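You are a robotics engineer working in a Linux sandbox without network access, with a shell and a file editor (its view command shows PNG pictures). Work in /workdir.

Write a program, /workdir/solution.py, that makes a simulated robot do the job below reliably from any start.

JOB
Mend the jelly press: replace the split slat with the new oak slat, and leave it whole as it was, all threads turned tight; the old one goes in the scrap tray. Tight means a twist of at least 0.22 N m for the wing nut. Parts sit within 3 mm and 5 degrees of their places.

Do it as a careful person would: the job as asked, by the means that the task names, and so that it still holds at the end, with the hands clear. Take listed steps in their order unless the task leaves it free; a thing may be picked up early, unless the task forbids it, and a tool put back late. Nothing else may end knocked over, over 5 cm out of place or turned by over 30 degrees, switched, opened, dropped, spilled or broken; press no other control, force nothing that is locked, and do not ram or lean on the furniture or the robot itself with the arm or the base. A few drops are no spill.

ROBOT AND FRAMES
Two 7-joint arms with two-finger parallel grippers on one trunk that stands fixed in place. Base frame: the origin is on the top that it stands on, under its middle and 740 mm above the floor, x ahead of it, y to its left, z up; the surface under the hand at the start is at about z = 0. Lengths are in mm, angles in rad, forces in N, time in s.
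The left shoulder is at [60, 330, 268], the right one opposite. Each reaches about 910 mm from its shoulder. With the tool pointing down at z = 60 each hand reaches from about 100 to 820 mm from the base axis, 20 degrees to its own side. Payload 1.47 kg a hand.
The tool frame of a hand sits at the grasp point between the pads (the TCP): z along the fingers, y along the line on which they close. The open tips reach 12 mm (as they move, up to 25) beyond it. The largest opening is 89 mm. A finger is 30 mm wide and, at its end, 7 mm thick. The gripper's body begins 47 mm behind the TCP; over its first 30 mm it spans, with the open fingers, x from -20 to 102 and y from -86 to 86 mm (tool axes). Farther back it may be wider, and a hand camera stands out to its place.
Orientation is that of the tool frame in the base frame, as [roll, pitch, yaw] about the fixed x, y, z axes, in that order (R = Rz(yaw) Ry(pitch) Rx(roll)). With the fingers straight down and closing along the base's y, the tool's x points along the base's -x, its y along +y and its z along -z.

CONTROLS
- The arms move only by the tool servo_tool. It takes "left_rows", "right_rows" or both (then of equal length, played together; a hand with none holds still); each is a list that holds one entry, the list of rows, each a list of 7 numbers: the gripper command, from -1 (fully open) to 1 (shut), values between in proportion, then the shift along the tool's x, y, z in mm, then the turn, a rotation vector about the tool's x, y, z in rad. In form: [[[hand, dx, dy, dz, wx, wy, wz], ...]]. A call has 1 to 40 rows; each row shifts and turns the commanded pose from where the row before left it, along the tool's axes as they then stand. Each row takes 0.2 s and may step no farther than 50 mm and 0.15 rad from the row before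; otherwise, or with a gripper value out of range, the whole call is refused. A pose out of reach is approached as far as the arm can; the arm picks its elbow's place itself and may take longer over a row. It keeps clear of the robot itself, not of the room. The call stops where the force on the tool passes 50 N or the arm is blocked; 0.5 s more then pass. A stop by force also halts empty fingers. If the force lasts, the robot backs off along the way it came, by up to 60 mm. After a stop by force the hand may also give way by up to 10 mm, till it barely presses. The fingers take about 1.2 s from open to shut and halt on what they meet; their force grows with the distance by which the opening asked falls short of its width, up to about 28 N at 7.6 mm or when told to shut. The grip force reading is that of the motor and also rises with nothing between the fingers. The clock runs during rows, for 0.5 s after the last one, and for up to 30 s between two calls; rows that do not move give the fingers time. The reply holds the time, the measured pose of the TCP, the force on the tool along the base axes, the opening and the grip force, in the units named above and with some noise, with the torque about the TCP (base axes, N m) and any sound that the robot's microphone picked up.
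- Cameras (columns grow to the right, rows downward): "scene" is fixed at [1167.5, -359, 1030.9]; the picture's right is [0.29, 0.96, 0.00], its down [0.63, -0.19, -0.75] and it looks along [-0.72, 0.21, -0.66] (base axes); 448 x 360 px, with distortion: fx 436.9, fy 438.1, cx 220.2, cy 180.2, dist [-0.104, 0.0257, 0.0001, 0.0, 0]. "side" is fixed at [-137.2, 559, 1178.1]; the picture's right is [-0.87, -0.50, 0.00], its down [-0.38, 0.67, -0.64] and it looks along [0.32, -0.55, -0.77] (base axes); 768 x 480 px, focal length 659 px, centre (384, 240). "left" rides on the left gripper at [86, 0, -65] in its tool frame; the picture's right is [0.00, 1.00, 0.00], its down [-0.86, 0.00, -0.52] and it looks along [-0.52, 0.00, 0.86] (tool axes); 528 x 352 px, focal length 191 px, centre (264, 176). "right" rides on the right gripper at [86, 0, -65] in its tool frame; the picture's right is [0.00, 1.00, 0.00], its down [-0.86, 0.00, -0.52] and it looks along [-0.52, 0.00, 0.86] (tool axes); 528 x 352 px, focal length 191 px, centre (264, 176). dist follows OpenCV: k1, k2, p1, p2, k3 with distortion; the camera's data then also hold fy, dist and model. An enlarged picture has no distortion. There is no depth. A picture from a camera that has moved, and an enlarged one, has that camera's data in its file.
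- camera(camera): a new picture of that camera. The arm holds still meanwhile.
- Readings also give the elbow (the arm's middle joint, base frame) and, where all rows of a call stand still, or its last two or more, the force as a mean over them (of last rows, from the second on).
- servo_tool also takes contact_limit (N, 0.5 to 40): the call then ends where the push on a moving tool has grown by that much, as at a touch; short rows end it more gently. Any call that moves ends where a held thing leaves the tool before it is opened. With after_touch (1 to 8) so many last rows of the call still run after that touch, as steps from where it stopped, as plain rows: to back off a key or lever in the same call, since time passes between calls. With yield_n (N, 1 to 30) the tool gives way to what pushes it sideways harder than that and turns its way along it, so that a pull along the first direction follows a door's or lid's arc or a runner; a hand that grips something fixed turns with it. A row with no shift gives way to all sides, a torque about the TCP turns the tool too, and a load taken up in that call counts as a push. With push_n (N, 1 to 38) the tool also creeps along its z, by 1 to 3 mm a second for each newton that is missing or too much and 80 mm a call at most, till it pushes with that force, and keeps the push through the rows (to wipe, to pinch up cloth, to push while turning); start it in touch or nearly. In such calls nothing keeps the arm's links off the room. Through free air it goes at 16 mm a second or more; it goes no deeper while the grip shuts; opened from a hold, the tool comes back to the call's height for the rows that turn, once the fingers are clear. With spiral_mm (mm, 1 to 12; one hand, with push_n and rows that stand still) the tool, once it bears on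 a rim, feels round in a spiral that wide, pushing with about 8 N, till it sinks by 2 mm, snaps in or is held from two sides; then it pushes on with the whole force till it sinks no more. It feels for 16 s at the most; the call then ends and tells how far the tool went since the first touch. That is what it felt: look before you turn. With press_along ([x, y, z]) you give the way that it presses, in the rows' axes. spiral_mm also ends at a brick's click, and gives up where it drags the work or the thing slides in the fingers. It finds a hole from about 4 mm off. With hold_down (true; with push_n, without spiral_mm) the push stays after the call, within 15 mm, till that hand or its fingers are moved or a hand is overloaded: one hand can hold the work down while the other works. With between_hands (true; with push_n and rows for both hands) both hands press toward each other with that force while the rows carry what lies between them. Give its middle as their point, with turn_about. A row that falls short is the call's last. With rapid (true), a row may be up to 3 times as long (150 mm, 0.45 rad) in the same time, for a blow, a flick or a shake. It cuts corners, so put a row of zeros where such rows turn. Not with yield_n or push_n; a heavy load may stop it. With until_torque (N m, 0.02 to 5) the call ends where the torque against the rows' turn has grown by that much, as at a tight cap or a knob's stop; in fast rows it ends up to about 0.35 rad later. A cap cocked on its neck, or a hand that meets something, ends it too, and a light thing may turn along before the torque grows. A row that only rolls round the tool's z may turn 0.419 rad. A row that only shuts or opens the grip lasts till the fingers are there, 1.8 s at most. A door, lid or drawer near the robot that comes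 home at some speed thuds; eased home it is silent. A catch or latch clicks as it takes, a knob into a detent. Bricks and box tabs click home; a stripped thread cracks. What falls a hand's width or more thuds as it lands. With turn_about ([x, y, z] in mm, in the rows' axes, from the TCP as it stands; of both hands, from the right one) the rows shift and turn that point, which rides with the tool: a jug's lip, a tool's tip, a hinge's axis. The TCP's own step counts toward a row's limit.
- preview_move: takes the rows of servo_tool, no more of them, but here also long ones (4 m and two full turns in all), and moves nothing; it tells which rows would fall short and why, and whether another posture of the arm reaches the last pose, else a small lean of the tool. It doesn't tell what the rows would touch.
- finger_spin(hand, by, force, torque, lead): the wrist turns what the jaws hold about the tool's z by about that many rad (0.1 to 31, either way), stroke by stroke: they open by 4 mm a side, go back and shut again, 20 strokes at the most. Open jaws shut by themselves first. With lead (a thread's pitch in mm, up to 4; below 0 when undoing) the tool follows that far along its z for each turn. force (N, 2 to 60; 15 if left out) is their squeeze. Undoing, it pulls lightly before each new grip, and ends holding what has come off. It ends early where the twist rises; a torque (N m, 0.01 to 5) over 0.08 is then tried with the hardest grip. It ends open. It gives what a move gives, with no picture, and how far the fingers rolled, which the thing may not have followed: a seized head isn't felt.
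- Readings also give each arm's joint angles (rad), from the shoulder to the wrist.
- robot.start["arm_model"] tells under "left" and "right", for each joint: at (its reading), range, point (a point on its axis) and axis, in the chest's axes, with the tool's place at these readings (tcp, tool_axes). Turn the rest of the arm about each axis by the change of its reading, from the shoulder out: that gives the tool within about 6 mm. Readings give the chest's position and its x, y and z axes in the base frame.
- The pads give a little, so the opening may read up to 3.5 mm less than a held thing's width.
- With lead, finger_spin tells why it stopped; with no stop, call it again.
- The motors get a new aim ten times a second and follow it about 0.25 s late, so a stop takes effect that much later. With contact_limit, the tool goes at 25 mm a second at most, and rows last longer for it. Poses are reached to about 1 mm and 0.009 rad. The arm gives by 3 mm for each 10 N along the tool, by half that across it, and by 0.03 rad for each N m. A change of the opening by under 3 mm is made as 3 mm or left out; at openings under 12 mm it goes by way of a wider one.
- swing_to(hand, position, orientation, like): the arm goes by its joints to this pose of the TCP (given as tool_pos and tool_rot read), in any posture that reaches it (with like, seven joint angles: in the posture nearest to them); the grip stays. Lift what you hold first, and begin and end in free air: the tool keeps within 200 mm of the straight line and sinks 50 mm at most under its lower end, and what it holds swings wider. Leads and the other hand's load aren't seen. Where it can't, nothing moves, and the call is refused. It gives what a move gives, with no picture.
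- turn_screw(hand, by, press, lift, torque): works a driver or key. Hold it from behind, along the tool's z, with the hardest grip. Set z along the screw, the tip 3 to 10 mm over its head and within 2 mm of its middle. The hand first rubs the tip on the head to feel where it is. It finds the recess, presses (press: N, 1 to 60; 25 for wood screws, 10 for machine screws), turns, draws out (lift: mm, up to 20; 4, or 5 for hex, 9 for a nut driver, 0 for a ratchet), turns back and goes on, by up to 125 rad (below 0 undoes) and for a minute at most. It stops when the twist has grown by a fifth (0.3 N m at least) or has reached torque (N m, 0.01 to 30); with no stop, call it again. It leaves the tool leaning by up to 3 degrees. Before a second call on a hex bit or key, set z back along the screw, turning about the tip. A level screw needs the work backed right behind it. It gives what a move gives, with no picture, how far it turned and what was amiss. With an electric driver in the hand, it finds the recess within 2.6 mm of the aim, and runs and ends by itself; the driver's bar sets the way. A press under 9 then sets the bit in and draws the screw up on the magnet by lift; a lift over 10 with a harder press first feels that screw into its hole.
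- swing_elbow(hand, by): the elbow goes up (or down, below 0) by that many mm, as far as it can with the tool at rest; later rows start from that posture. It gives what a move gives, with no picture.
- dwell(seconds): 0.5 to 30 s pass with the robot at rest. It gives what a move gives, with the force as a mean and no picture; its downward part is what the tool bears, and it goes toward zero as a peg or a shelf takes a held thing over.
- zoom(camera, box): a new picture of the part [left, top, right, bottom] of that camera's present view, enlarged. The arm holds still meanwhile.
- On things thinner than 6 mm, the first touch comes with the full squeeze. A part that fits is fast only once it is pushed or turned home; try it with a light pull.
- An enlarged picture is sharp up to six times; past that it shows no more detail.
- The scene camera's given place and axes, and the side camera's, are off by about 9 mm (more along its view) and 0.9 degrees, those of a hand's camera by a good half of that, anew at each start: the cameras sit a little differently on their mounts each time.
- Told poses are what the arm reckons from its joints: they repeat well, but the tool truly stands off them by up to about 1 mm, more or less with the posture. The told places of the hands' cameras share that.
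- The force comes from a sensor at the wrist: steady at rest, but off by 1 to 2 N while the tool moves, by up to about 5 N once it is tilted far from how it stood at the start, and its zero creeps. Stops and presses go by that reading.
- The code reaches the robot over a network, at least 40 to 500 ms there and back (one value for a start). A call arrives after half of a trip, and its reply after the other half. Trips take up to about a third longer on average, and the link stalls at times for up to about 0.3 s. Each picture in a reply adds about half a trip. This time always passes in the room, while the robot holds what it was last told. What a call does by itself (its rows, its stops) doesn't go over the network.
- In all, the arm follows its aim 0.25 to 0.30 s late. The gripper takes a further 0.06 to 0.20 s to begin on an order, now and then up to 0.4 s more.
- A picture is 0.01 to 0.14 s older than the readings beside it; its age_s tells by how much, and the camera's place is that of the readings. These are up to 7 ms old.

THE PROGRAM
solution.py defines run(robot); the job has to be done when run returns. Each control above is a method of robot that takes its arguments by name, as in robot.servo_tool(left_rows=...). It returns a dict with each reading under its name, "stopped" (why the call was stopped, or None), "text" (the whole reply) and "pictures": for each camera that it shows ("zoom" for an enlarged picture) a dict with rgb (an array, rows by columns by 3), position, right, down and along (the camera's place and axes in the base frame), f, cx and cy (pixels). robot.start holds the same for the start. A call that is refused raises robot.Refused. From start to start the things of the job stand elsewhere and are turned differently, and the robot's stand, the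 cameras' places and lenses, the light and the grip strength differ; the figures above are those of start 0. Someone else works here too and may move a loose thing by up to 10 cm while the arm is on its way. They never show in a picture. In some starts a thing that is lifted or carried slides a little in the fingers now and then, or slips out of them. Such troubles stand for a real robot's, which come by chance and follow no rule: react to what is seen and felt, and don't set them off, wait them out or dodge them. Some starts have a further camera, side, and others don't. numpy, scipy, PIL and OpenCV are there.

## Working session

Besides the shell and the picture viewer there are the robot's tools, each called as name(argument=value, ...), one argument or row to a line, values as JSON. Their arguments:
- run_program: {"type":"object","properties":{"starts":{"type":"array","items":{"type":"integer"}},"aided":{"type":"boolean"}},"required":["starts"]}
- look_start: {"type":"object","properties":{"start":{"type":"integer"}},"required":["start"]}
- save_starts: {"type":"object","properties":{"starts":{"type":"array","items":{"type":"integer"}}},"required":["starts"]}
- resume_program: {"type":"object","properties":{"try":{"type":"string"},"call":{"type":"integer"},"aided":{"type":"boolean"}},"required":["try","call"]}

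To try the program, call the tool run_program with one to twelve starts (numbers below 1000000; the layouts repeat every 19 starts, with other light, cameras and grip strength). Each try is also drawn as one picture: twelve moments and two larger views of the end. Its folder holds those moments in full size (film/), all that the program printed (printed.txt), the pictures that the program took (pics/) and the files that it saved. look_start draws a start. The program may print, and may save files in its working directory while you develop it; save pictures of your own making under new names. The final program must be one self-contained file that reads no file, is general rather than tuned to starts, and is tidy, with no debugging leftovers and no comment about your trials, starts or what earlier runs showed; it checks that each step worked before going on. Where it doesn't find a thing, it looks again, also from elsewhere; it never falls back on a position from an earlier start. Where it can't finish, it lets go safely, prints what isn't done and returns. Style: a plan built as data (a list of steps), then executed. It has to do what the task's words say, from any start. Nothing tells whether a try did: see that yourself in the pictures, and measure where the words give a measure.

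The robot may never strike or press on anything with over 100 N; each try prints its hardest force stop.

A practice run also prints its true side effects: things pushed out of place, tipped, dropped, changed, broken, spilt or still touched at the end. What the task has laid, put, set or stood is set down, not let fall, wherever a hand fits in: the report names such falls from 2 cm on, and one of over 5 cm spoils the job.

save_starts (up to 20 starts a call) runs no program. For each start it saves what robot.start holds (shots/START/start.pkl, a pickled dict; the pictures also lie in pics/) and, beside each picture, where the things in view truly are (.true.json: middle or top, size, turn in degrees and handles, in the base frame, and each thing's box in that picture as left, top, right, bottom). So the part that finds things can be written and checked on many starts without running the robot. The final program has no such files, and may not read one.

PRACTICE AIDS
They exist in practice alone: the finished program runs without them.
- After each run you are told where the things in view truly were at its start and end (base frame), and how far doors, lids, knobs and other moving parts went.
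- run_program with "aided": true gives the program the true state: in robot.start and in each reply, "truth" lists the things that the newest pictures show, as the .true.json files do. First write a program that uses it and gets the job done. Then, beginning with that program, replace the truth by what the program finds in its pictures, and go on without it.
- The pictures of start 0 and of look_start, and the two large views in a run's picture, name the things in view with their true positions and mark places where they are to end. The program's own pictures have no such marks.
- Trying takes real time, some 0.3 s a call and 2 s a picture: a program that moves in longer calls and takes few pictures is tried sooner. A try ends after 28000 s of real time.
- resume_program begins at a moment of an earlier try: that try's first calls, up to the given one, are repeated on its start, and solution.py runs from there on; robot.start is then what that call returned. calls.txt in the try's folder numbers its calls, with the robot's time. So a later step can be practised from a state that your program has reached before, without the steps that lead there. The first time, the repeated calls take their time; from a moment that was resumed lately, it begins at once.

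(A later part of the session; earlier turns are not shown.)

run_program(
  starts=[200,201,202,203,204,205,206,207,208,209,210,211],
  aided=false,
)

```text
start 200: the program ran to its end; ended at 1145 s after 676 calls; force stops 0; side effects: none; picture: runs/043_start200/film.png
truly, at the start (base frame, mm): jelly press base middle [228.0, -81.0, 109.0], turned -65.0 degrees; oak slat middle [222.0, -375.0, 52.0], turned -87.0 degrees; oak slat middle [205.0, -121.0, 68.0], turned -29.0 degrees; oak slat middle [233.0, -126.0, 68.0], turned 7.0 degrees; oak slat middle [259.0, -115.0, 68.0], turned 43.0 degrees; oak slat middle [273.0, -90.0, 68.0], turned 79.0 degrees; oak slat middle [270.0, -62.0, 68.0], turned 115.0 degrees; oak slat middle [251.0, -41.0, 68.0], turned 151.0 degrees; oak slat middle [223.0, -35.0, 68.0], turned -173.0 degrees; oak slat middle [197.0, -47.0, 68.0], turned -137.0 degrees; oak slat middle [183.0, -72.0, 68.0], turned -101.0 degrees; cage hoop middle [228.0, -81.0, 104.0], turned -65.0 degrees; filling collar middle [228.0, -81.0, 123.0], turned -65.0 degrees; press yoke middle [228.0, -81.0, 183.0], turned -65.0 degrees; wing nut middle [192.0, -2.0, 202.0], turned -65.0 degrees; wing nut middle [264.0, -160.0, 202.0], turned -65.0 degrees
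truly, at the end (base frame, mm): jelly press base middle [228.0, -82.0, 109.0], turned -66.0 degrees; oak slat middle [186.0, -100.0, 68.0], turned -66.0 degrees; oak slat middle [205.0, -122.0, 68.0], turned -30.0 degrees; oak slat middle [259.0, -116.0, 68.0], turned 42.0 degrees; oak slat middle [273.0, -91.0, 68.0], turned 78.0 degrees; oak slat middle [270.0, -63.0, 68.0], turned 114.0 degrees; oak slat middle [251.0, -42.0, 68.0], turned 150.0 degrees; oak slat middle [223.0, -36.0, 68.0], turned -174.0 degrees; oak slat middle [197.0, -48.0, 68.0], turned -138.0 degrees; oak slat middle [183.0, -72.0, 68.0], turned -101.0 degrees; cage hoop middle [227.0, -81.0, 104.0], turned -66.0 degrees; filling collar middle [228.0, -82.0, 123.0], turned -66.0 degrees; press yoke middle [228.0, -81.0, 183.0], turned -66.0 degrees; wing nut middle [192.0, -2.0, 202.0], turned 123.0 degrees; wing nut middle [264.0, -161.0, 202.0], turned -81.0 degrees; split slat middle [333.0, -351.0, 27.0], turned 53.0 degrees

start 201: the program ran to its end; ended at 1258 s after 687 calls; force stops 0; side effects: none; picture: runs/043_start201/film.png
truly, at the start (base frame, mm): jelly press base middle [349.0, -18.0, 109.0], turned -72.0 degrees; oak slat middle [310.0, -172.0, 52.0], turned -90.0 degrees; oak slat middle [321.0, -55.0, 68.0], turned -36.0 degrees; oak slat middle [348.0, -64.0, 68.0], turned 0.0 degrees; oak slat middle [375.0, -56.0, 68.0], turned 36.0 degrees; oak slat middle [392.0, -33.0, 68.0], turned 72.0 degrees; oak slat middle [392.0, -4.0, 68.0], turned 108.0 degrees; oak slat middle [376.0, 19.0, 68.0], turned 144.0 degrees; oak slat middle [349.0, 28.0, 68.0], turned 180.0 degrees; oak slat middle [322.0, 19.0, 68.0], turned -144.0 degrees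; oak slat middle [305.0, -4.0, 68.0], turned -108.0 degrees; cage hoop middle [349.0, -18.0, 104.0], turned -72.0 degrees; filling collar middle [349.0, -18.0, 123.0], turned -72.0 degrees; press yoke middle [349.0, -18.0, 183.0], turned -72.0 degrees; wing nut middle [322.0, 65.0, 202.0], turned -72.0 degrees; wing nut middle [375.0, -101.0, 202.0], turned -72.0 degrees
truly, at the end (base frame, mm): jelly press base middle [348.0, -17.0, 109.0], turned -73.0 degrees; oak slat middle [304.0, -30.0, 68.0], turned -72.0 degrees; oak slat middle [348.0, -63.0, 68.0], turned -1.0 degrees; oak slat middle [375.0, -54.0, 68.0], turned 35.0 degrees; oak slat middle [392.0, -31.0, 68.0], turned 71.0 degrees; oak slat middle [392.0, -3.0, 68.0], turned 107.0 degrees; oak slat middle [376.0, 20.0, 68.0], turned 143.0 degrees; oak slat middle [349.0, 29.0, 68.0], turned 179.0 degrees; oak slat middle [322.0, 21.0, 68.0], turned -145.0 degrees; oak slat middle [305.0, -2.0, 68.0], turned -109.0 degrees; cage hoop middle [349.0, -16.0, 104.0], turned -85.0 degrees; filling collar middle [349.0, -16.0, 123.0], turned -72.0 degrees; press yoke middle [349.0, -16.0, 183.0], turned -73.0 degrees; wing nut middle [322.0, 66.0, 202.0], turned 119.0 degrees; wing nut middle [374.0, -100.0, 202.0], turned -134.0 degrees; split slat middle [421.0, -233.0, 27.0], turned 35.0 degrees
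hoop: it slipped out of the fingers

start 202: the program ran to its end; ended at 990 s after 646 calls; force stops 0; side effects: none; picture: runs/043_start202/film.png
truly, at the start (base frame, mm): jelly press base middle [275.0, 24.0, 109.0], turned -76.0 degrees; oak slat middle [271.0, -263.0, 52.0], turned -85.0 degrees; oak slat middle [246.0, -11.0, 68.0], turned -40.0 degrees; oak slat middle [272.0, -22.0, 68.0], turned -4.0 degrees; oak slat middle [300.0, -15.0, 68.0], turned 32.0 degrees; oak slat middle [318.0, 7.0, 68.0], turned 68.0 degrees; oak slat middle [320.0, 35.0, 68.0], turned 104.0 degrees; oak slat middle [305.0, 59.0, 68.0], turned 140.0 degrees; oak slat middle [278.0, 70.0, 68.0], turned 176.0 degrees; oak slat middle [251.0, 63.0, 68.0], turned -148.0 degrees; oak slat middle [232.0, 41.0, 68.0], turned -112.0 degrees; cage hoop middle [275.0, 24.0, 104.0], turned -76.0 degrees; filling collar middle [275.0, 24.0, 123.0], turned -76.0 degrees; press yoke middle [275.0, 24.0, 183.0], turned -76.0 degrees; wing nut middle [254.0, 108.0, 202.0], turned -76.0 degrees; wing nut middle [296.0, -60.0, 202.0], turned -76.0 degrees
truly, at the end (base frame, mm): jelly press base middle [274.0, 24.0, 109.0], turned -76.0 degrees; oak slat middle [229.0, 13.0, 68.0], turned 104.0 degrees; oak slat middle [244.0, -11.0, 68.0], turned -40.0 degrees; oak slat middle [298.0, -15.0, 68.0], turned 32.0 degrees; oak slat middle [317.0, 7.0, 68.0], turned 68.0 degrees; oak slat middle [319.0, 35.0, 68.0], turned 104.0 degrees; oak slat middle [304.0, 59.0, 68.0], turned 140.0 degrees; oak slat middle [277.0, 70.0, 68.0], turned 176.0 degrees; oak slat middle [250.0, 63.0, 68.0], turned -148.0 degrees; oak slat middle [231.0, 41.0, 68.0],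 turned -113.0 degrees; cage hoop middle [275.0, 25.0, 104.0], turned -76.0 degrees; filling collar middle [274.0, 25.0, 123.0], turned -75.0 degrees; press yoke middle [274.0, 25.0, 183.0], turned -76.0 degrees; wing nut middle [253.0, 108.0, 202.0], turned -56.0 degrees; wing nut middle [295.0, -61.0, 202.0], turned 108.0 degrees; split slat middle [373.0, -228.0, 27.0], turned -16.0 degrees

start 203: the program ran to its end; ended at 1256 s after 637 calls; force stops 0; side effects: none; picture: runs/043_start203/film.png
truly, at the start (base frame, mm): jelly press base middle [316.0, 100.0, 109.0], turned -94.0 degrees; oak slat middle [274.0, -272.0, 52.0], turned -93.0 degrees; oak slat middle [277.0, 75.0, 68.0], turned -58.0 degrees; oak slat middle [327.0, 55.0, 68.0], turned 14.0 degrees; oak slat middle [351.0, 70.0, 68.0], turned 50.0 degrees; oak slat middle [362.0, 97.0, 68.0], turned 86.0 degrees; oak slat middle [355.0, 124.0, 68.0], turned 122.0 degrees; oak slat middle [333.0, 143.0, 68.0], turned 158.0 degrees; oak slat middle [305.0, 145.0, 68.0], turned -166.0 degrees; oak slat middle [281.0, 129.0, 68.0], turned -130.0 degrees; cage hoop middle [316.0, 100.0, 104.0], turned -94.0 degrees; filling collar middle [316.0, 100.0, 123.0], turned -94.0 degrees; press yoke middle [316.0, 100.0, 183.0], turned -94.0 degrees; wing nut middle [322.0, 187.0, 202.0], turned -94.0 degrees; wing nut middle [310.0, 13.0, 202.0], turned -94.0 degrees; split slat middle [270.0, 103.0, 68.0], turned -94.0 degrees
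truly, at the end (base frame, mm): jelly press base middle [316.0, 99.0, 109.0], turned -94.0 degrees; oak slat middle [270.0, 102.0, 68.0], turned 86.0 degrees; oak slat middle [277.0, 74.0, 68.0], turned -58.0 degrees; oak slat middle [327.0, 54.0, 68.0], turned 14.0 degrees; oak slat middle [351.0, 69.0, 68.0], turned 50.0 degrees; oak slat middle [362.0, 95.0, 68.0], turned 86.0 degrees; oak slat middle [355.0, 123.0, 68.0], turned 122.0 degrees; oak slat middle [333.0, 141.0, 68.0], turned 158.0 degrees; oak slat middle [305.0, 143.0, 68.0], turned -166.0 degrees; oak slat middle [281.0, 128.0, 68.0], turned -130.0 degrees; cage hoop middle [316.0, 99.0, 104.0], turned -94.0 degrees; filling collar middle [316.0, 99.0, 123.0], turned -94.0 degrees; press yoke middle [316.0, 99.0, 183.0], turned -94.0 degrees; wing nut middle [322.0, 185.0, 202.0], turned -58.0 degrees; wing nut middle [310.0, 12.0, 202.0], turned 107.0 degrees; split slat middle [370.0, -234.0, 27.0], turned -45.0 degrees

start 204: the program ran to its end; ended at 1055 s after 668 calls; force stops 0; side effects: none; picture: runs/043_start204/film.png
truly, at the start (base frame, mm): jelly press base middle [306.0, 51.0, 109.0], turned -81.0 degrees; oak slat middle [273.0, -217.0, 52.0], turned -88.0 degrees; oak slat middle [273.0, 18.0, 68.0], turned -45.0 degrees; oak slat middle [298.0, 5.0, 68.0], turned -9.0 degrees; oak slat middle [326.0, 9.0, 68.0], turned 27.0 degrees; oak slat middle [347.0, 29.0, 68.0], turned 63.0 degrees; oak slat middle [351.0, 57.0, 68.0], turned 99.0 degrees; oak slat middle [339.0, 83.0, 68.0], turned 135.0 degrees; oak slat middle [313.0, 96.0, 68.0], turned 171.0 degrees; oak slat middle [285.0, 92.0, 68.0], turned -153.0 degrees; oak slat middle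 [265.0, 72.0, 68.0], turned -117.0 degrees; cage hoop middle [306.0, 51.0, 104.0], turned -81.0 degrees; filling collar middle [306.0, 51.0, 123.0], turned -81.0 degrees; press yoke middle [306.0, 51.0, 183.0], turned -81.0 degrees; wing nut middle [293.0, 137.0, 202.0], turned -81.0 degrees; wing nut middle [319.0, -35.0, 202.0], turned -81.0 degrees
truly, at the end (base frame, mm): jelly press base middle [305.0, 51.0, 109.0], turned -82.0 degrees; oak slat middle [259.0, 44.0, 68.0], turned -81.0 degrees; oak slat middle [272.0, 19.0, 68.0], turned -46.0 degrees; oak slat middle [325.0, 10.0, 68.0], turned 26.0 degrees; oak slat middle [346.0, 30.0, 68.0], turned 62.0 degrees; oak slat middle [351.0, 58.0, 68.0], turned 98.0 degrees; oak slat middle [338.0, 83.0, 68.0], turned 134.0 degrees; oak slat middle [285.0, 92.0, 68.0], turned -154.0 degrees; oak slat middle [264.0, 72.0, 68.0], turned -117.0 degrees; cage hoop middle [305.0, 52.0, 104.0], turned -81.0 degrees; filling collar middle [306.0, 51.0, 123.0], turned -75.0 degrees; press yoke middle [305.0, 52.0, 183.0], turned -82.0 degrees; wing nut middle [292.0, 137.0, 202.0], turned 120.0 degrees; wing nut middle [318.0, -35.0, 202.0], turned 108.0 degrees; split slat middle [378.0, -144.0, 27.0], turned -21.0 degrees; scrap tray inside top [379.0, -144.0, 16.0], turned 85.0 degrees
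collar: the collar was not where it had been

start 205: the program ran to its end; ended at 1082 s after 660 calls; force stops 0; side effects: none; picture: runs/043_start205/film.png
truly, at the start (base frame, mm): jelly press base middle [318.0, 62.0, 109.0], turned -143.0 degrees; oak slat middle [244.0, -305.0, 52.0], turned -91.0 degrees; oak slat middle [274.0, 76.0, 68.0], turned -107.0 degrees; oak slat middle [274.0, 47.0, 68.0], turned -71.0 degrees; oak slat middle [291.0, 24.0, 68.0], turned -35.0 degrees; oak slat middle [319.0, 16.0, 68.0], turned 1.0 degrees; oak slat middle [345.0, 25.0, 68.0], turned 37.0 degrees; oak slat middle [362.0, 49.0, 68.0], turned 73.0 degrees; oak slat middle [361.0, 77.0, 68.0], turned 109.0 degrees; oak slat middle [317.0, 108.0, 68.0], turned -179.0 degrees; cage hoop middle [318.0, 62.0, 104.0], turned -143.0 degrees; filling collar middle [318.0, 62.0, 123.0], turned -143.0 degrees; press yoke middle [318.0, 62.0, 183.0], turned -143.0 degrees; wing nut middle [387.0, 114.0, 202.0], turned -143.0 degrees; wing nut middle [248.0, 10.0, 202.0], turned -143.0 degrees; split slat middle [290.0, 99.0, 68.0], turned -143.0 degrees
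truly, at the end (base frame, mm): jelly press base middle [318.0, 62.0, 109.0], turned -143.0 degrees; oak slat middle [291.0, 99.0, 68.0], turned -143.0 degrees; oak slat middle [274.0, 76.0, 68.0], turned -107.0 degrees; oak slat middle [275.0, 47.0, 68.0], turned -71.0 degrees; oak slat middle [292.0, 24.0, 68.0], turned -35.0 degrees; oak slat middle [319.0, 16.0, 68.0], turned 1.0 degrees; oak slat middle [346.0, 25.0, 68.0], turned 37.0 degrees; oak slat middle [362.0, 49.0, 68.0], turned 73.0 degrees; oak slat middle [362.0, 77.0, 68.0], turned 109.0 degrees; oak slat middle [318.0, 108.0, 68.0], turned -179.0 degrees; cage hoop middle [318.0, 63.0, 104.0], turned -142.0 degrees; filling collar middle [318.0, 63.0, 123.0], turned -143.0 degrees; press yoke middle [319.0, 63.0, 183.0], turned -143.0 degrees; wing nut middle [388.0, 114.0, 202.0], turned 112.0 degrees; wing nut middle [249.0, 10.0, 202.0], turned 120.0 degrees; split slat middle [354.0, -288.0, 27.0], turned -104.0 degrees
second wing nut: the second wing nut was not where it had been

start 206: the program ran to its end; ended at 1250 s after 695 calls; force stops 0; side effects: none; picture: runs/043_start206/film.png
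truly, at the start (base frame, mm): jelly press base middle [391.0, -127.0, 109.0], turned -101.0 degrees; oak slat middle [328.0, -351.0, 52.0], turned -90.0 degrees; oak slat middle [350.0, -146.0, 68.0], turned -65.0 degrees; oak slat middle [369.0, -167.0, 68.0], turned -29.0 degrees; oak slat middle [397.0, -172.0, 68.0], turned 7.0 degrees; oak slat middle [423.0, -161.0, 68.0], turned 43.0 degrees; oak slat middle [436.0, -136.0, 68.0], turned 79.0 degrees; oak slat middle [433.0, -107.0, 68.0], turned 115.0 degrees; oak slat middle [414.0, -87.0, 68.0], turned 151.0 degrees; oak slat middle [360.0, -93.0, 68.0], turned -137.0 degrees; cage hoop middle [391.0, -127.0, 104.0], turned -101.0 degrees; filling collar middle [391.0, -127.0, 123.0], turned -101.0 degrees; press yoke middle [391.0, -127.0, 183.0], turned -101.0 degrees; wing nut middle [408.0, -41.0, 202.0], turned -101.0 degrees; wing nut middle [374.0, -212.0, 202.0], turned -101.0 degrees; split slat middle [346.0, -118.0, 68.0], turned -101.0 degrees
truly, at the end (base frame, mm): jelly press base middle [390.0, -129.0, 109.0], turned -101.0 degrees; oak slat middle [345.0, -120.0, 68.0], turned -101.0 degrees; oak slat middle [348.0, -148.0, 68.0], turned -65.0 degrees; oak slat middle [395.0, -175.0, 68.0], turned 7.0 degrees; oak slat middle [421.0, -163.0, 68.0], turned 43.0 degrees; oak slat middle [435.0, -138.0, 68.0], turned 79.0 degrees; oak slat middle [432.0, -110.0, 68.0], turned 115.0 degrees; oak slat middle [413.0, -89.0, 68.0], turned 151.0 degrees; oak slat middle [359.0, -95.0, 68.0], turned -137.0 degrees; cage hoop middle [391.0, -129.0, 104.0], turned -102.0 degrees; filling collar middle [391.0, -130.0, 123.0], turned -102.0 degrees; press yoke middle [390.0, -129.0, 183.0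], turned -101.0 degrees; wing nut middle [407.0, -44.0, 202.0], turned -138.0 degrees; wing nut middle [373.0, -214.0, 202.0], turned -99.0 degrees; split slat middle [431.0, -332.0, 27.0], turned 151.0 degrees; scrap tray inside top [431.0, -332.0, 16.0], turned -65.0 degrees

start 207: the program ran to its end; ended at 1251 s after 695 calls; force stops 0; side effects: none; picture: runs/043_start207/film.png
truly, at the start (base frame, mm): jelly press base middle [299.0, 126.0, 109.0], turned -114.0 degrees; oak slat middle [203.0, -156.0, 52.0], turned -93.0 degrees; oak slat middle [254.0, 116.0, 68.0], turned -78.0 degrees; oak slat middle [269.0, 92.0, 68.0], turned -42.0 degrees; oak slat middle [295.0, 80.0, 68.0], turned -6.0 degrees; oak slat middle [323.0, 86.0, 68.0], turned 30.0 degrees; oak slat middle [341.0, 108.0, 68.0], turned 66.0 degrees; oak slat middle [344.0, 136.0, 68.0], turned 102.0 degrees; oak slat middle [330.0, 160.0, 68.0], turned 138.0 degrees; oak slat middle [304.0, 172.0, 68.0], turned 174.0 degrees; oak slat middle [276.0, 166.0, 68.0], turned -150.0 degrees; cage hoop middle [299.0, 126.0, 104.0], turned -114.0 degrees; filling collar middle [299.0, 126.0, 123.0], turned -114.0 degrees; press yoke middle [299.0, 126.0, 183.0], turned -114.0 degrees; wing nut middle [334.0, 206.0, 202.0], turned -114.0 degrees; wing nut middle [264.0, 46.0, 202.0], turned -114.0 degrees
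truly, at the end (base frame, mm): jelly press base middle [299.0, 124.0, 109.0], turned -114.0 degrees; oak slat middle [257.0, 142.0, 68.0], turned 67.0 degrees; oak slat middle [254.0, 114.0, 68.0], turned -77.0 degrees; oak slat middle [268.0, 89.0, 68.0], turned -42.0 degrees; oak slat middle [294.0, 78.0, 68.0], turned -6.0 degrees; oak slat middle [322.0, 84.0, 68.0], turned 30.0 degrees; oak slat middle [341.0, 105.0, 68.0], turned 66.0 degrees; oak slat middle [344.0, 134.0, 68.0], turned 102.0 degrees; oak slat middle [330.0, 158.0, 68.0], turned 138.0 degrees; oak slat middle [304.0, 170.0, 68.0], turned 174.0 degrees; oak slat middle [276.0, 164.0, 68.0], turned -150.0 degrees; cage hoop middle [299.0, 124.0, 104.0], turned -114.0 degrees; filling collar middle [300.0, 124.0, 123.0], turned -113.0 degrees; press yoke middle [300.0, 124.0, 183.0], turned -114.0 degrees; wing nut middle [334.0, 203.0, 202.0], turned 124.0 degrees; wing nut middle [264.0, 44.0, 202.0], turned -64.0 degrees

start 208: the program ran to its end; ended at 1154 s after 729 calls; force stops 0; side effects: none; picture: runs/043_start208/film.png
truly, at the start (base frame, mm): jelly press base middle [350.0, 89.0, 109.0], turned -111.0 degrees; oak slat middle [296.0, -70.0, 52.0], turned -87.0 degrees; oak slat middle [306.0, 77.0, 68.0], turned -75.0 degrees; oak slat middle [395.0, 101.0, 68.0], turned 105.0 degrees; oak slat middle [353.0, 135.0, 68.0], turned 177.0 degrees; oak slat middle [325.0, 128.0, 68.0], turned -147.0 degrees; cage hoop middle [350.0, 89.0, 104.0], turned -111.0 degrees; filling collar middle [350.0, 89.0, 123.0], turned -111.0 degrees; press yoke middle [350.0, 89.0, 183.0], turned -111.0 degrees; wing nut middle [382.0, 170.0, 202.0], turned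 -111.0 degrees; wing nut middle [318.0, 8.0, 202.0], turned -111.0 degrees; split slat middle [307.0, 106.0, 68.0], turned -111.0 degrees; scrap tray inside top [410.0, -127.0, 16.0], turned -87.0 degrees; press board middle [347.0, 133.0, 14.0], turned -87.0 degrees
truly, at the end (base frame, mm): jelly press base middle [350.0, 87.0, 109.0], turned -112.0 degrees; oak slat middle [307.0, 104.0, 68.0], turned -111.0 degrees; oak slat middle [305.0, 76.0, 68.0], turned -76.0 degrees; oak slat middle [394.0, 99.0, 68.0], turned 105.0 degrees; oak slat middle [353.0, 133.0, 68.0], turned 177.0 degrees; oak slat middle [325.0, 126.0, 68.0], turned -147.0 degrees; cage hoop middle [350.0, 88.0, 104.0], turned -111.0 degrees; filling collar middle [350.0, 88.0, 123.0], turned -111.0 degrees; press yoke middle [350.0, 88.0, 183.0], turned -112.0 degrees; wing nut middle [382.0, 168.0, 202.0], turned 114.0 degrees; wing nut middle [318.0, 6.0, 202.0], turned -69.0 degrees; split slat middle [410.0, -130.0, 27.0], turned 92.0 degrees; scrap tray inside top [410.0, -127.0, 16.0], turned -87.0 degrees; press board middle [346.0, 132.0, 14.0], turned -87.0 degrees; scrap tray middle [410.0, -127.0, 25.0], turned -87.0 degrees; press leaflet middle [610.0, -137.0, 133.0], turned -90.0 degrees
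yoke: the yoke was not where it had been

start 209: the program ran to its end; ended at 1028 s after 640 calls; force stops 0; side effects: none; picture: runs/043_start209/film.png
truly, at the start (base frame, mm): jelly press base middle [295.0, 53.0, 109.0], turned -115.0 degrees; oak slat middle [253.0, -267.0, 52.0], turned -89.0 degrees; oak slat middle [249.0, 44.0, 68.0], turned -79.0 degrees; oak slat middle [289.0, 7.0, 68.0], turned -7.0 degrees; oak slat middle [317.0, 12.0, 68.0], turned 29.0 degrees; oak slat middle [336.0, 33.0, 68.0], turned 65.0 degrees; oak slat middle [340.0, 61.0, 68.0], turned 101.0 degrees; oak slat middle [326.0, 86.0, 68.0], turned 137.0 degrees; oak slat middle [301.0, 98.0, 68.0], turned 173.0 degrees; oak slat middle [273.0, 93.0, 68.0], turned -151.0 degrees; cage hoop middle [295.0, 53.0, 104.0], turned -115.0 degrees; filling collar middle [295.0, 53.0, 123.0], turned -115.0 degrees; press yoke middle [295.0, 53.0, 183.0], turned -115.0 degrees; wing nut middle [332.0, 131.0, 202.0], turned -115.0 degrees; wing nut middle [257.0, -26.0, 202.0], turned -115.0 degrees; split slat middle [253.0, 73.0, 68.0], turned -115.0 degrees
truly, at the end (base frame, mm): jelly press base middle [293.0, 52.0, 109.0], turned -116.0 degrees; oak slat middle [252.0, 72.0, 68.0], turned -115.0 degrees; oak slat middle [248.0, 44.0, 68.0], turned -80.0 degrees; oak slat middle [262.0, 19.0, 68.0], turned -44.0 degrees; oak slat middle [287.0, 7.0, 68.0], turned -8.0 degrees; oak slat middle [315.0, 12.0, 68.0], turned 28.0 degrees; oak slat middle [335.0, 32.0, 68.0], turned 64.0 degrees; oak slat middle [339.0, 61.0, 68.0], turned 100.0 degrees; oak slat middle [325.0, 86.0, 68.0], turned 136.0 degrees; oak slat middle [299.0, 98.0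, 68.0], turned 172.0 degrees; oak slat middle [271.0, 93.0, 68.0], turned -152.0 degrees; cage hoop middle [294.0, 52.0, 104.0], turned -116.0 degrees; filling collar middle [294.0, 52.0, 123.0], turned -115.0 degrees; press yoke middle [294.0, 52.0, 183.0], turned -115.0 degrees; wing nut middle [331.0, 131.0, 202.0], turned 119.0 degrees; wing nut middle [256.0, -26.0, 202.0], turned -66.0 degrees

start 210: the program ran to its end; ended at 1054 s after 694 calls; force stops 0; side effects: none; picture: runs/043_start210/film.png
truly, at the start (base frame, mm): jelly press base middle [375.0, -82.0, 109.0], turned -113.0 degrees; oak slat middle [311.0, -332.0, 52.0], turned -89.0 degrees; oak slat middle [331.0, -93.0, 68.0], turned -77.0 degrees; oak slat middle [345.0, -117.0, 68.0], turned -41.0 degrees; oak slat middle [371.0, -128.0, 68.0], turned -5.0 degrees; oak slat middle [399.0, -122.0, 68.0], turned 31.0 degrees; oak slat middle [418.0, -100.0, 68.0], turned 67.0 degrees; oak slat middle [420.0, -72.0, 68.0], turned 103.0 degrees; oak slat middle [352.0, -43.0, 68.0], turned -149.0 degrees; cage hoop middle [375.0, -82.0, 104.0], turned -113.0 degrees; filling collar middle [375.0, -82.0, 123.0], turned -113.0 degrees; press yoke middle [375.0, -82.0, 183.0], turned -113.0 degrees; wing nut middle [410.0, -2.0, 202.0], turned -113.0 degrees; wing nut middle [341.0, -162.0, 202.0], turned -113.0 degrees; split slat middle [333.0, -64.0, 68.0], turned -113.0 degrees; scrap tray inside top [433.0, -316.0, 16.0], turned -62.0 degrees
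truly, at the end (base frame, mm): jelly press base middle [375.0, -84.0, 109.0], turned -113.0 degrees; oak slat middle [332.0, -65.0, 68.0], turned -113.0 degrees; oak slat middle [330.0, -94.0, 68.0], turned -77.0 degrees; oak slat middle [370.0, -130.0, 68.0], turned -5.0 degrees; oak slat middle [398.0, -123.0, 68.0], turned 31.0 degrees; oak slat middle [417.0, -102.0, 68.0], turned 67.0 degrees; oak slat middle [419.0, -74.0, 68.0], turned 103.0 degrees; oak slat middle [351.0, -44.0, 68.0], turned -149.0 degrees; cage hoop middle [375.0, -83.0, 104.0], turned -114.0 degrees; filling collar middle [375.0, -83.0, 123.0], turned -115.0 degrees; press yoke middle [375.0, -83.0, 183.0], turned -113.0 degrees; wing nut middle [409.0, -4.0, 202.0], turned 106.0 degrees; wing nut middle [341.0, -164.0, 202.0], turned -90.0 degrees; split slat middle [430.0, -320.0, 27.0], turned -155.0 degrees; scrap tray inside top [433.0, -316.0, 16.0], turned -62.0 degrees; press board middle [367.0, -131.0, 14.0], turned -89.0 degrees

start 211: the program ran to its end; ended at 1008 s after 656 calls; force stops 0; side effects: none; picture: runs/043_start211/film.png
truly, at the start (base frame, mm): jelly press base middle [289.0, -9.0, 109.0], turned -111.0 degrees; oak slat middle [196.0, -220.0, 52.0], turned -94.0 degrees; oak slat middle [245.0, -21.0, 68.0], turned -75.0 degrees; oak slat middle [260.0, -45.0, 68.0], turned -39.0 degrees; oak slat middle [286.0, -55.0, 68.0], turned -3.0 degrees; oak slat middle [314.0, -48.0, 68.0], turned 33.0 degrees; oak slat middle [332.0, -26.0, 68.0], turned 69.0 degrees; oak slat middle [334.0, 3.0, 68.0], turned 105.0 degrees; oak slat middle [318.0, 26.0, 68.0], turned 141.0 degrees; oak slat middle [292.0, 37.0, 68.0],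 turned 177.0 degrees; oak slat middle [264.0, 30.0, 68.0], turned -147.0 degrees; cage hoop middle [289.0, -9.0, 104.0], turned -111.0 degrees; filling collar middle [289.0, -9.0, 123.0], turned -111.0 degrees; press yoke middle [289.0, -9.0, 183.0], turned -111.0 degrees; wing nut middle [321.0, 72.0, 202.0], turned -111.0 degrees; wing nut middle [257.0, -90.0, 202.0], turned -111.0 degrees
truly, at the end (base frame, mm): jelly press base middle [290.0, -10.0, 109.0], turned -111.0 degrees; oak slat middle [247.0, 6.0, 68.0], turned 69.0 degrees; oak slat middle [245.0, -22.0, 68.0], turned -75.0 degrees; oak slat middle [260.0, -46.0, 68.0], turned -39.0 degrees; oak slat middle [287.0, -56.0, 68.0], turned -3.0 degrees; oak slat middle [314.0, -49.0, 68.0], turned 33.0 degrees; oak slat middle [332.0, -27.0, 68.0], turned 69.0 degrees; oak slat middle [334.0, 1.0, 68.0], turned 105.0 degrees; oak slat middle [319.0, 25.0, 68.0], turned 141.0 degrees; oak slat middle [292.0, 36.0, 68.0], turned 177.0 degrees; oak slat middle [265.0, 29.0, 68.0], turned -147.0 degrees; cage hoop middle [290.0, -9.0, 104.0], turned -111.0 degrees; filling collar middle [290.0, -10.0, 123.0], turned -111.0 degrees; press yoke middle [290.0, -10.0, 183.0], turned -112.0 degrees; wing nut middle [321.0, 71.0, 202.0], turned 119.0 degrees; wing nut middle [258.0, -91.0, 202.0], turned -72.0 degrees
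```

```bash
cd /workdir && cat dev/trays.py; python dev/trays.py 043_start207 043_start209 043_start211
```

```text
import sys,glob,cv2,numpy as np
ims=[]
for r in sys.argv[1:]:
    best=[]
    for f in sorted(glob.glob(f'runs/{r}/pics/*_zoom.png')):
        im=cv2.imread(f); b=(im[...,0]>1.2*im[...,2].astype(float)).mean()
        if b>0.12: best.append((f,im))
    f,im=best[-1]; im=cv2.resize(im,(480,320)); cv2.putText(im,r+' '+f[-12:],(4,18),0,.55,(0,255,255),2); ims.append(im)
while len(ims)%3: ims.append(ims[0]*0)
cv2.imwrite('/tmp/trays.png',np.vstack([np.hstack(ims[i:i+3]) for i in range(0,len(ims),3)]))
```

View /tmp/trays.png

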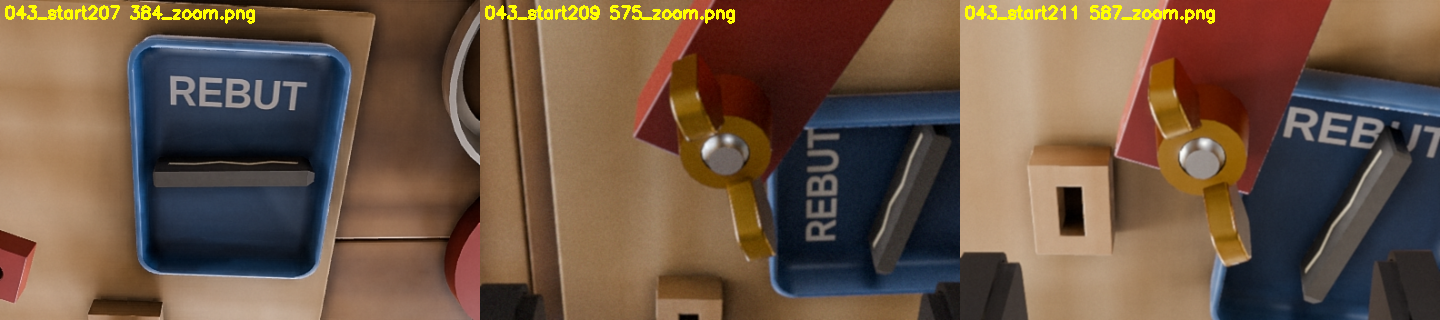

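View /workdir/runs/043_start201/film.png

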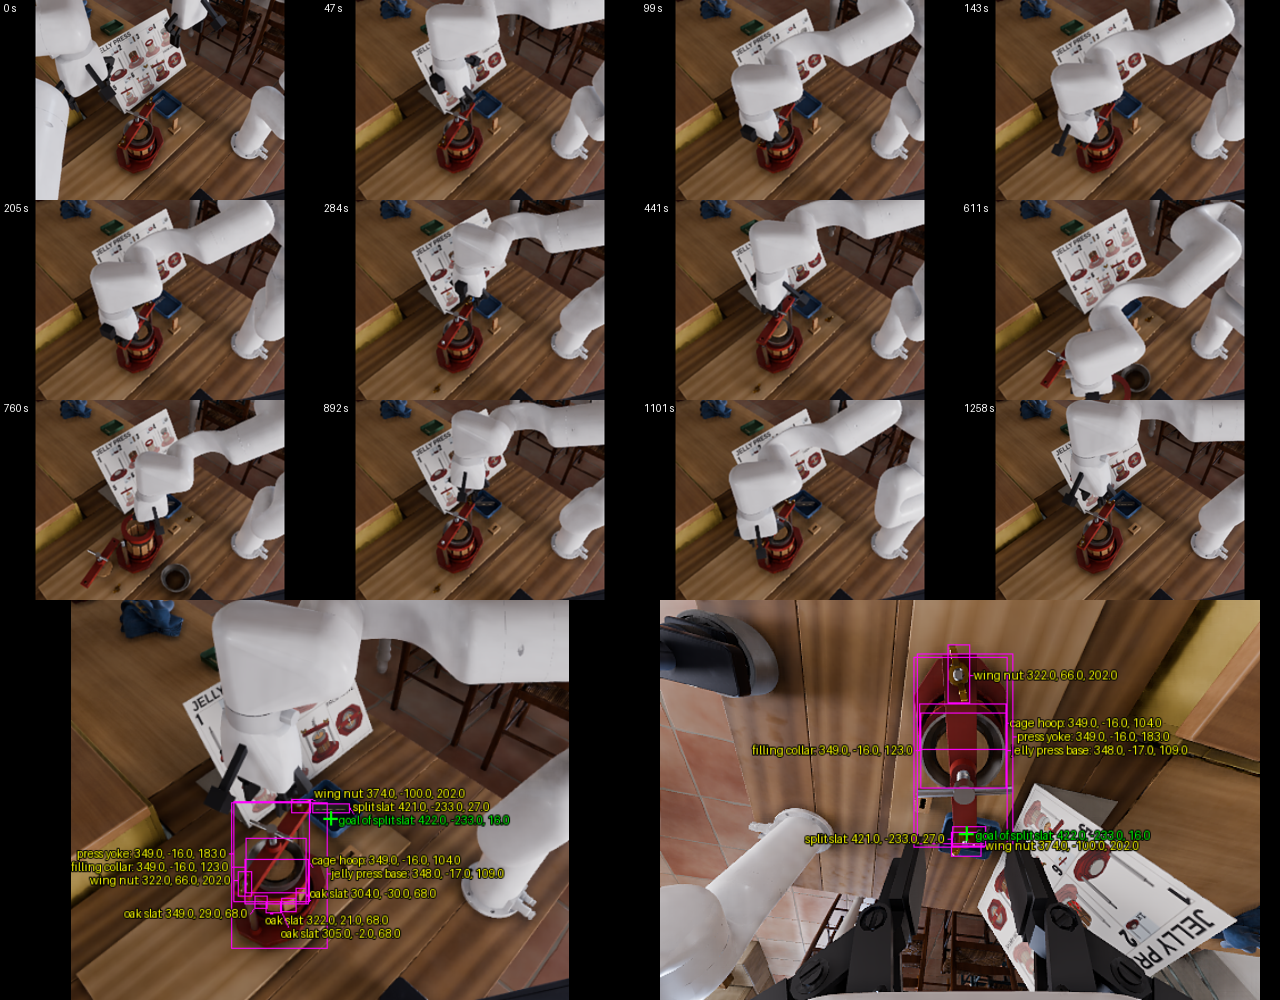

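```bash
cd /workdir && cat src/c_parts.py
```

```text
# ---------------------------------------------------------------- the parts
# Each part's origin is the middle of its underside; its x runs along its length.

BOARD_HALF = np.array([325.0, 125.0])
BOARD_TOP = 12.0
TRAY_FLOOR = 4.0
POST_X = 87.0
THREAD_PITCH = 1.25
THREAD_LENGTH = 8.0
PAD = 16.0
DOWN = np.diag([-1.0, 1.0, -1.0, 1.0])


def decagon(*profile):
    """Like lathe, with ten flat sides at the profile's radii."""
    corners = [(radius / np.cos(np.pi / 10), z) for radius, z in profile]
    return moved(turn(z=np.pi / 10), lathe(*corners, sides=10))


def base_shape():
    half = np.array([[105, -28.5], [105, 28.5], [58.5, 72], [-58.5, 72]])
    plate = np.vstack([half, -half])
    solids = [loft((plate, 0), (plate, 16)),
              lathe((66, 16), (69, 16), (69, 28), (66, 28)),
              decagon((50.5, 16), (55.4, 16), (55.4, 36), (50.5, 36)),
              decagon((0, 16), (41.6, 16), (41.6, 36), (0, 36))]
    for x in (-POST_X, POST_X):
        solids += [rod(6.9, 16, 167, 16, x), lathe((0, 167), (4, 167), (4, 192), (3.1, 193), (0, 193), x=x)]
    return Shape(solids, [rod(11, 16, 28, 8, x) for x in (-POST_X, POST_X)])


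def yoke_shape():
    handle = moved(shift(z=109) @ turn(x=np.pi / 2), rod(3.9, -40, 40, 16))
    boss = lathe((0, 66), (14, 66), (12, 77), (0, 77), sides=24)
    holes = [rod(4.6, 65.9, 66.05, 16, x) for x in (-POST_X, POST_X)]
    bar, knob, plunger, spindle = block(100, 14, 54, 66), rod(9, 100, 116), rod(33, 0, 10, 32), rod(6, 10, 100, 8)
    return Shape([bar, boss, knob, handle, plunger, *holes], [spindle])


def nut_shape():
    outline = np.array([[6.4, 2.5], [18.8, 8.6], [18.8, 19.5], [17.2, 22], [10.9, 22], [6, 11.4]])
    wing = moved(turn(x=np.pi / 2), loft((outline, -2.4), (outline, 2.4)))
    hub = lathe((4.3, 0), (9, 0), (8.05, 12.2), (4.3, 12.2), sides=24)
    return Shape([hub, wing, moved(turn(z=np.pi), wing)], spacing=1.5)


def tray_shape():
    rim = [(59.2, 49.2, 12.6, 24.85), (61.1, 51.1, 14.5, 24.85), (61.1, 51.1, 14.5, 25), (59.2, 49.2, 12.6, 25)]
    pan = [(0.2, 0.2, 0.1, 0), (57.6, 47.6, 12.5, 0), (59.7, 49.7, 12.5, 24.85), rim[0],
           (56.1, 46.1, 11.5, TRAY_FLOOR), (0.2, 0.2, 0.1, TRAY_FLOOR)]
    return Shape(*([np.array([rounded(*ring) for ring in rings])] for rings in (rim, pan)), spacing=4)


def hand_shape(opening):
    """The gripper with its camera and wrist, in the tool's frame."""
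    tip, pad = np.sqrt(55 ** 2 - (opening / 2 - 9) ** 2) - 30, opening / 2
    solids = [block(29, 56, -120, -45, x=8), block(18, 30, -117, -76, x=-35), rod(52, -260, -115, 12),
              block(14, 14, -92, -69, x=92)]
    for side in (-1, 1):
        solids += [block(15.5, 4, tip - 48, tip + 0.5, y=side * (pad + 3.6)),
                   block(9, 8, tip - 56, tip - 9, y=side * (pad + 8)),
                   loft((oblong(15, 26, y=side * 36), -46), (oblong(15, 12, y=side * (pad + 16)), tip - 33))]
    return Shape([], solids)


@functools.lru_cache
def hand_points(opening, leaning=False):
    """The gripper's corners and points all over it; where it leans, the joints behind it come low as well."""
    shape, joints = hand_shape(opening), Shape([], [rod(120, -290, -205, 12)])
    corners = np.unique(shape.triangles.reshape(-1, 3), axis=0)
    return np.vstack([corners, shape.skin(1200), joints.skin(500 if leaning else 0)])


def is_red(rgb):
    red, green, blue = np.moveaxis(rgb, -1, 0)
    return (red > 1.5 * green) & (red - green > 3 * (green - blue))


def is_blue(rgb):
    return rgb[..., 2] > 1.2 * rgb[..., 0]


def is_brass(rgb):
    red, green, blue = np.moveaxis(rgb, -1, 0)
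    return (blue < 0.5 * green) & (red < 2.2 * green)


def is_oak(rgb):
    red, green, blue = np.moveaxis(rgb, -1, 0)
    return (red > 1.3 * blue) & (green > 1.08 * blue) & (red < 2.2 * green)


def is_grey(rgb):
    red, _, blue = np.moveaxis(rgb, -1, 0)
    return (red < 1.6 * blue + 10) & (blue < 1.35 * red + 5)


# looks: in how many turns about its z it looks the same (0 for all).
# rests: the ways it may come to lie, as tilts about its x after a turn about its z, in degrees.
# grips: the usual one comes first.
Kind = namedtuple("Kind", "shape colour looks rests grips fitting", defaults=[[(0, 0)], (), None])
# pose: the tool's, in the part's frame. opening: to come in with. width: to expect between the pads.
# leans: the degrees by which the tool may lean about its closing line.
# rest, then: a makeshift grip only serves to put the part down in the pose rest, to be taken with the grip then.
Grip = namedtuple("Grip", "pose opening width leans rest then", defaults=[(0,), np.eye(4), None])
# How far it may be off in the fingers; the height over its seat to aim from; the depth and slack of the seat.
Fitting = namedtuple("Fitting", "play hover depth slack")


def from_above(height, yaw=0.0):
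    return standing(0, 0, height, deg(yaw)) @ DOWN


def leaned(grip, lean):
    """The grip with the tool leaning by so many degrees about the line between the pads."""
    return grip._replace(pose=grip.pose @ shift(z=PAD) @ turn(y=deg(lean)) @ shift(z=-PAD))


SLAT_SHAPE = Shape([loft((oblong(11, 4), 0), (oblong(11, 4), 76), (oblong(9.2, 2.2), 80))], spacing=2)
END_FOR_END = shift(z=80) @ turn(y=np.pi)
HOOP_SHAPE = Shape([lathe((54, 0), (57, 0), (57, 17), (40, 17), (40, 12), (51, 12))], spacing=4)
COLLAR_SHAPE = Shape([lathe((36, 0), (39, 0), (39, 7), (45, 7), (45, 10), (52, 35), (49, 35), (42, 10), (36, 10))],
                     spacing=4)
RING_RESTS = [(0, 0), (12, 0), (25, 0), (40, 0)]
ALL_LEANS = (0, 20, 40, 55, 70, 90, 112, 135)

BOARD = Kind(Shape([block(*BOARD_HALF, 0, BOARD_TOP)], spacing=8), is_oak, 2)
BASE = Kind(base_shape(), is_red, 2)
TRAY = Kind(tray_shape(), is_blue, 2)
HOLDER = Kind(Shape([block(22, 15.8, 0, 16)], spacing=2), is_oak, 2)
SLAT = Kind(SLAT_SHAPE, is_oak, 2, [(0, 0), (90, 0), (90, 90), (72, 0), (108, 0)],
            [Grip(from_above(87), 20, 8, ALL_LEANS), Grip(from_above(80, 90), 33, 22, ALL_LEANS)],
            Fitting((0.5, 0.5, 5, 0.003, 0.003, 0.01), 90, 20, 0.45))
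SPLIT_SLAT = SLAT._replace(colour=is_grey)
NUT = Kind(nut_shape(), is_brass, 2, [(0, 0), (55, 0), (95, 14), (95, -14), (118, 0), (150, 0), (180, 0)],
           [Grip(from_above(28), 32, 16.7, (0, 10, 20)), Grip(from_above(24, 90), 50, 37.3, (55,)),
            Grip(from_above(27.5, 90), 50, 37.3, (0, 20, 40, 94, 115, 135))],
           Fitting((0.05, 0.05, 5, 0.01, 0.01, 0.3), 30, 6, 1.0))
YOKE = Kind(yoke_shape(), is_red, 2, [(0, 0), (20, 90), (39, 90), (86, 0)],
            [Grip(from_above(126, 90), 46, 18, (0, 20, 45))],
            Fitting((3, 3, 5, 0.03, 0.03, 0.3), 42, 26, 1.2))
HOOP = Kind(HOOP_SHAPE, is_red, 0, RING_RESTS,
            [Grip(shift(y=-47.2) @ from_above(30), 38, 19)],
            Fitting((3, 3, 5, 0.05, 0.05, 1e-6), 32, 12, 1.5))
COLLAR = Kind(COLLAR_SHAPE, is_grey, 0, RING_RESTS,
              [Grip(shift(0, -48.5, 38.5) @ turn(x=deg(11)) @ DOWN, 26, 5.3)],
              Fitting((3, 3, 5, 0.05, 0.05, 1e-6), 28, 7, 1.2))

# Where the parts sit, in the base's frame.
SLAT_SEATS = [turn(z=k * np.pi / 5) @ shift(0, -46, 16) for k in range(10)]
HOOP_SEAT, COLLAR_SEAT, YOKE_SEAT = shift(z=84), shift(z=94), shift(z=113)
NUT_SEATS = [shift(x, 0, 179) for x in (-POST_X, POST_X)]
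```

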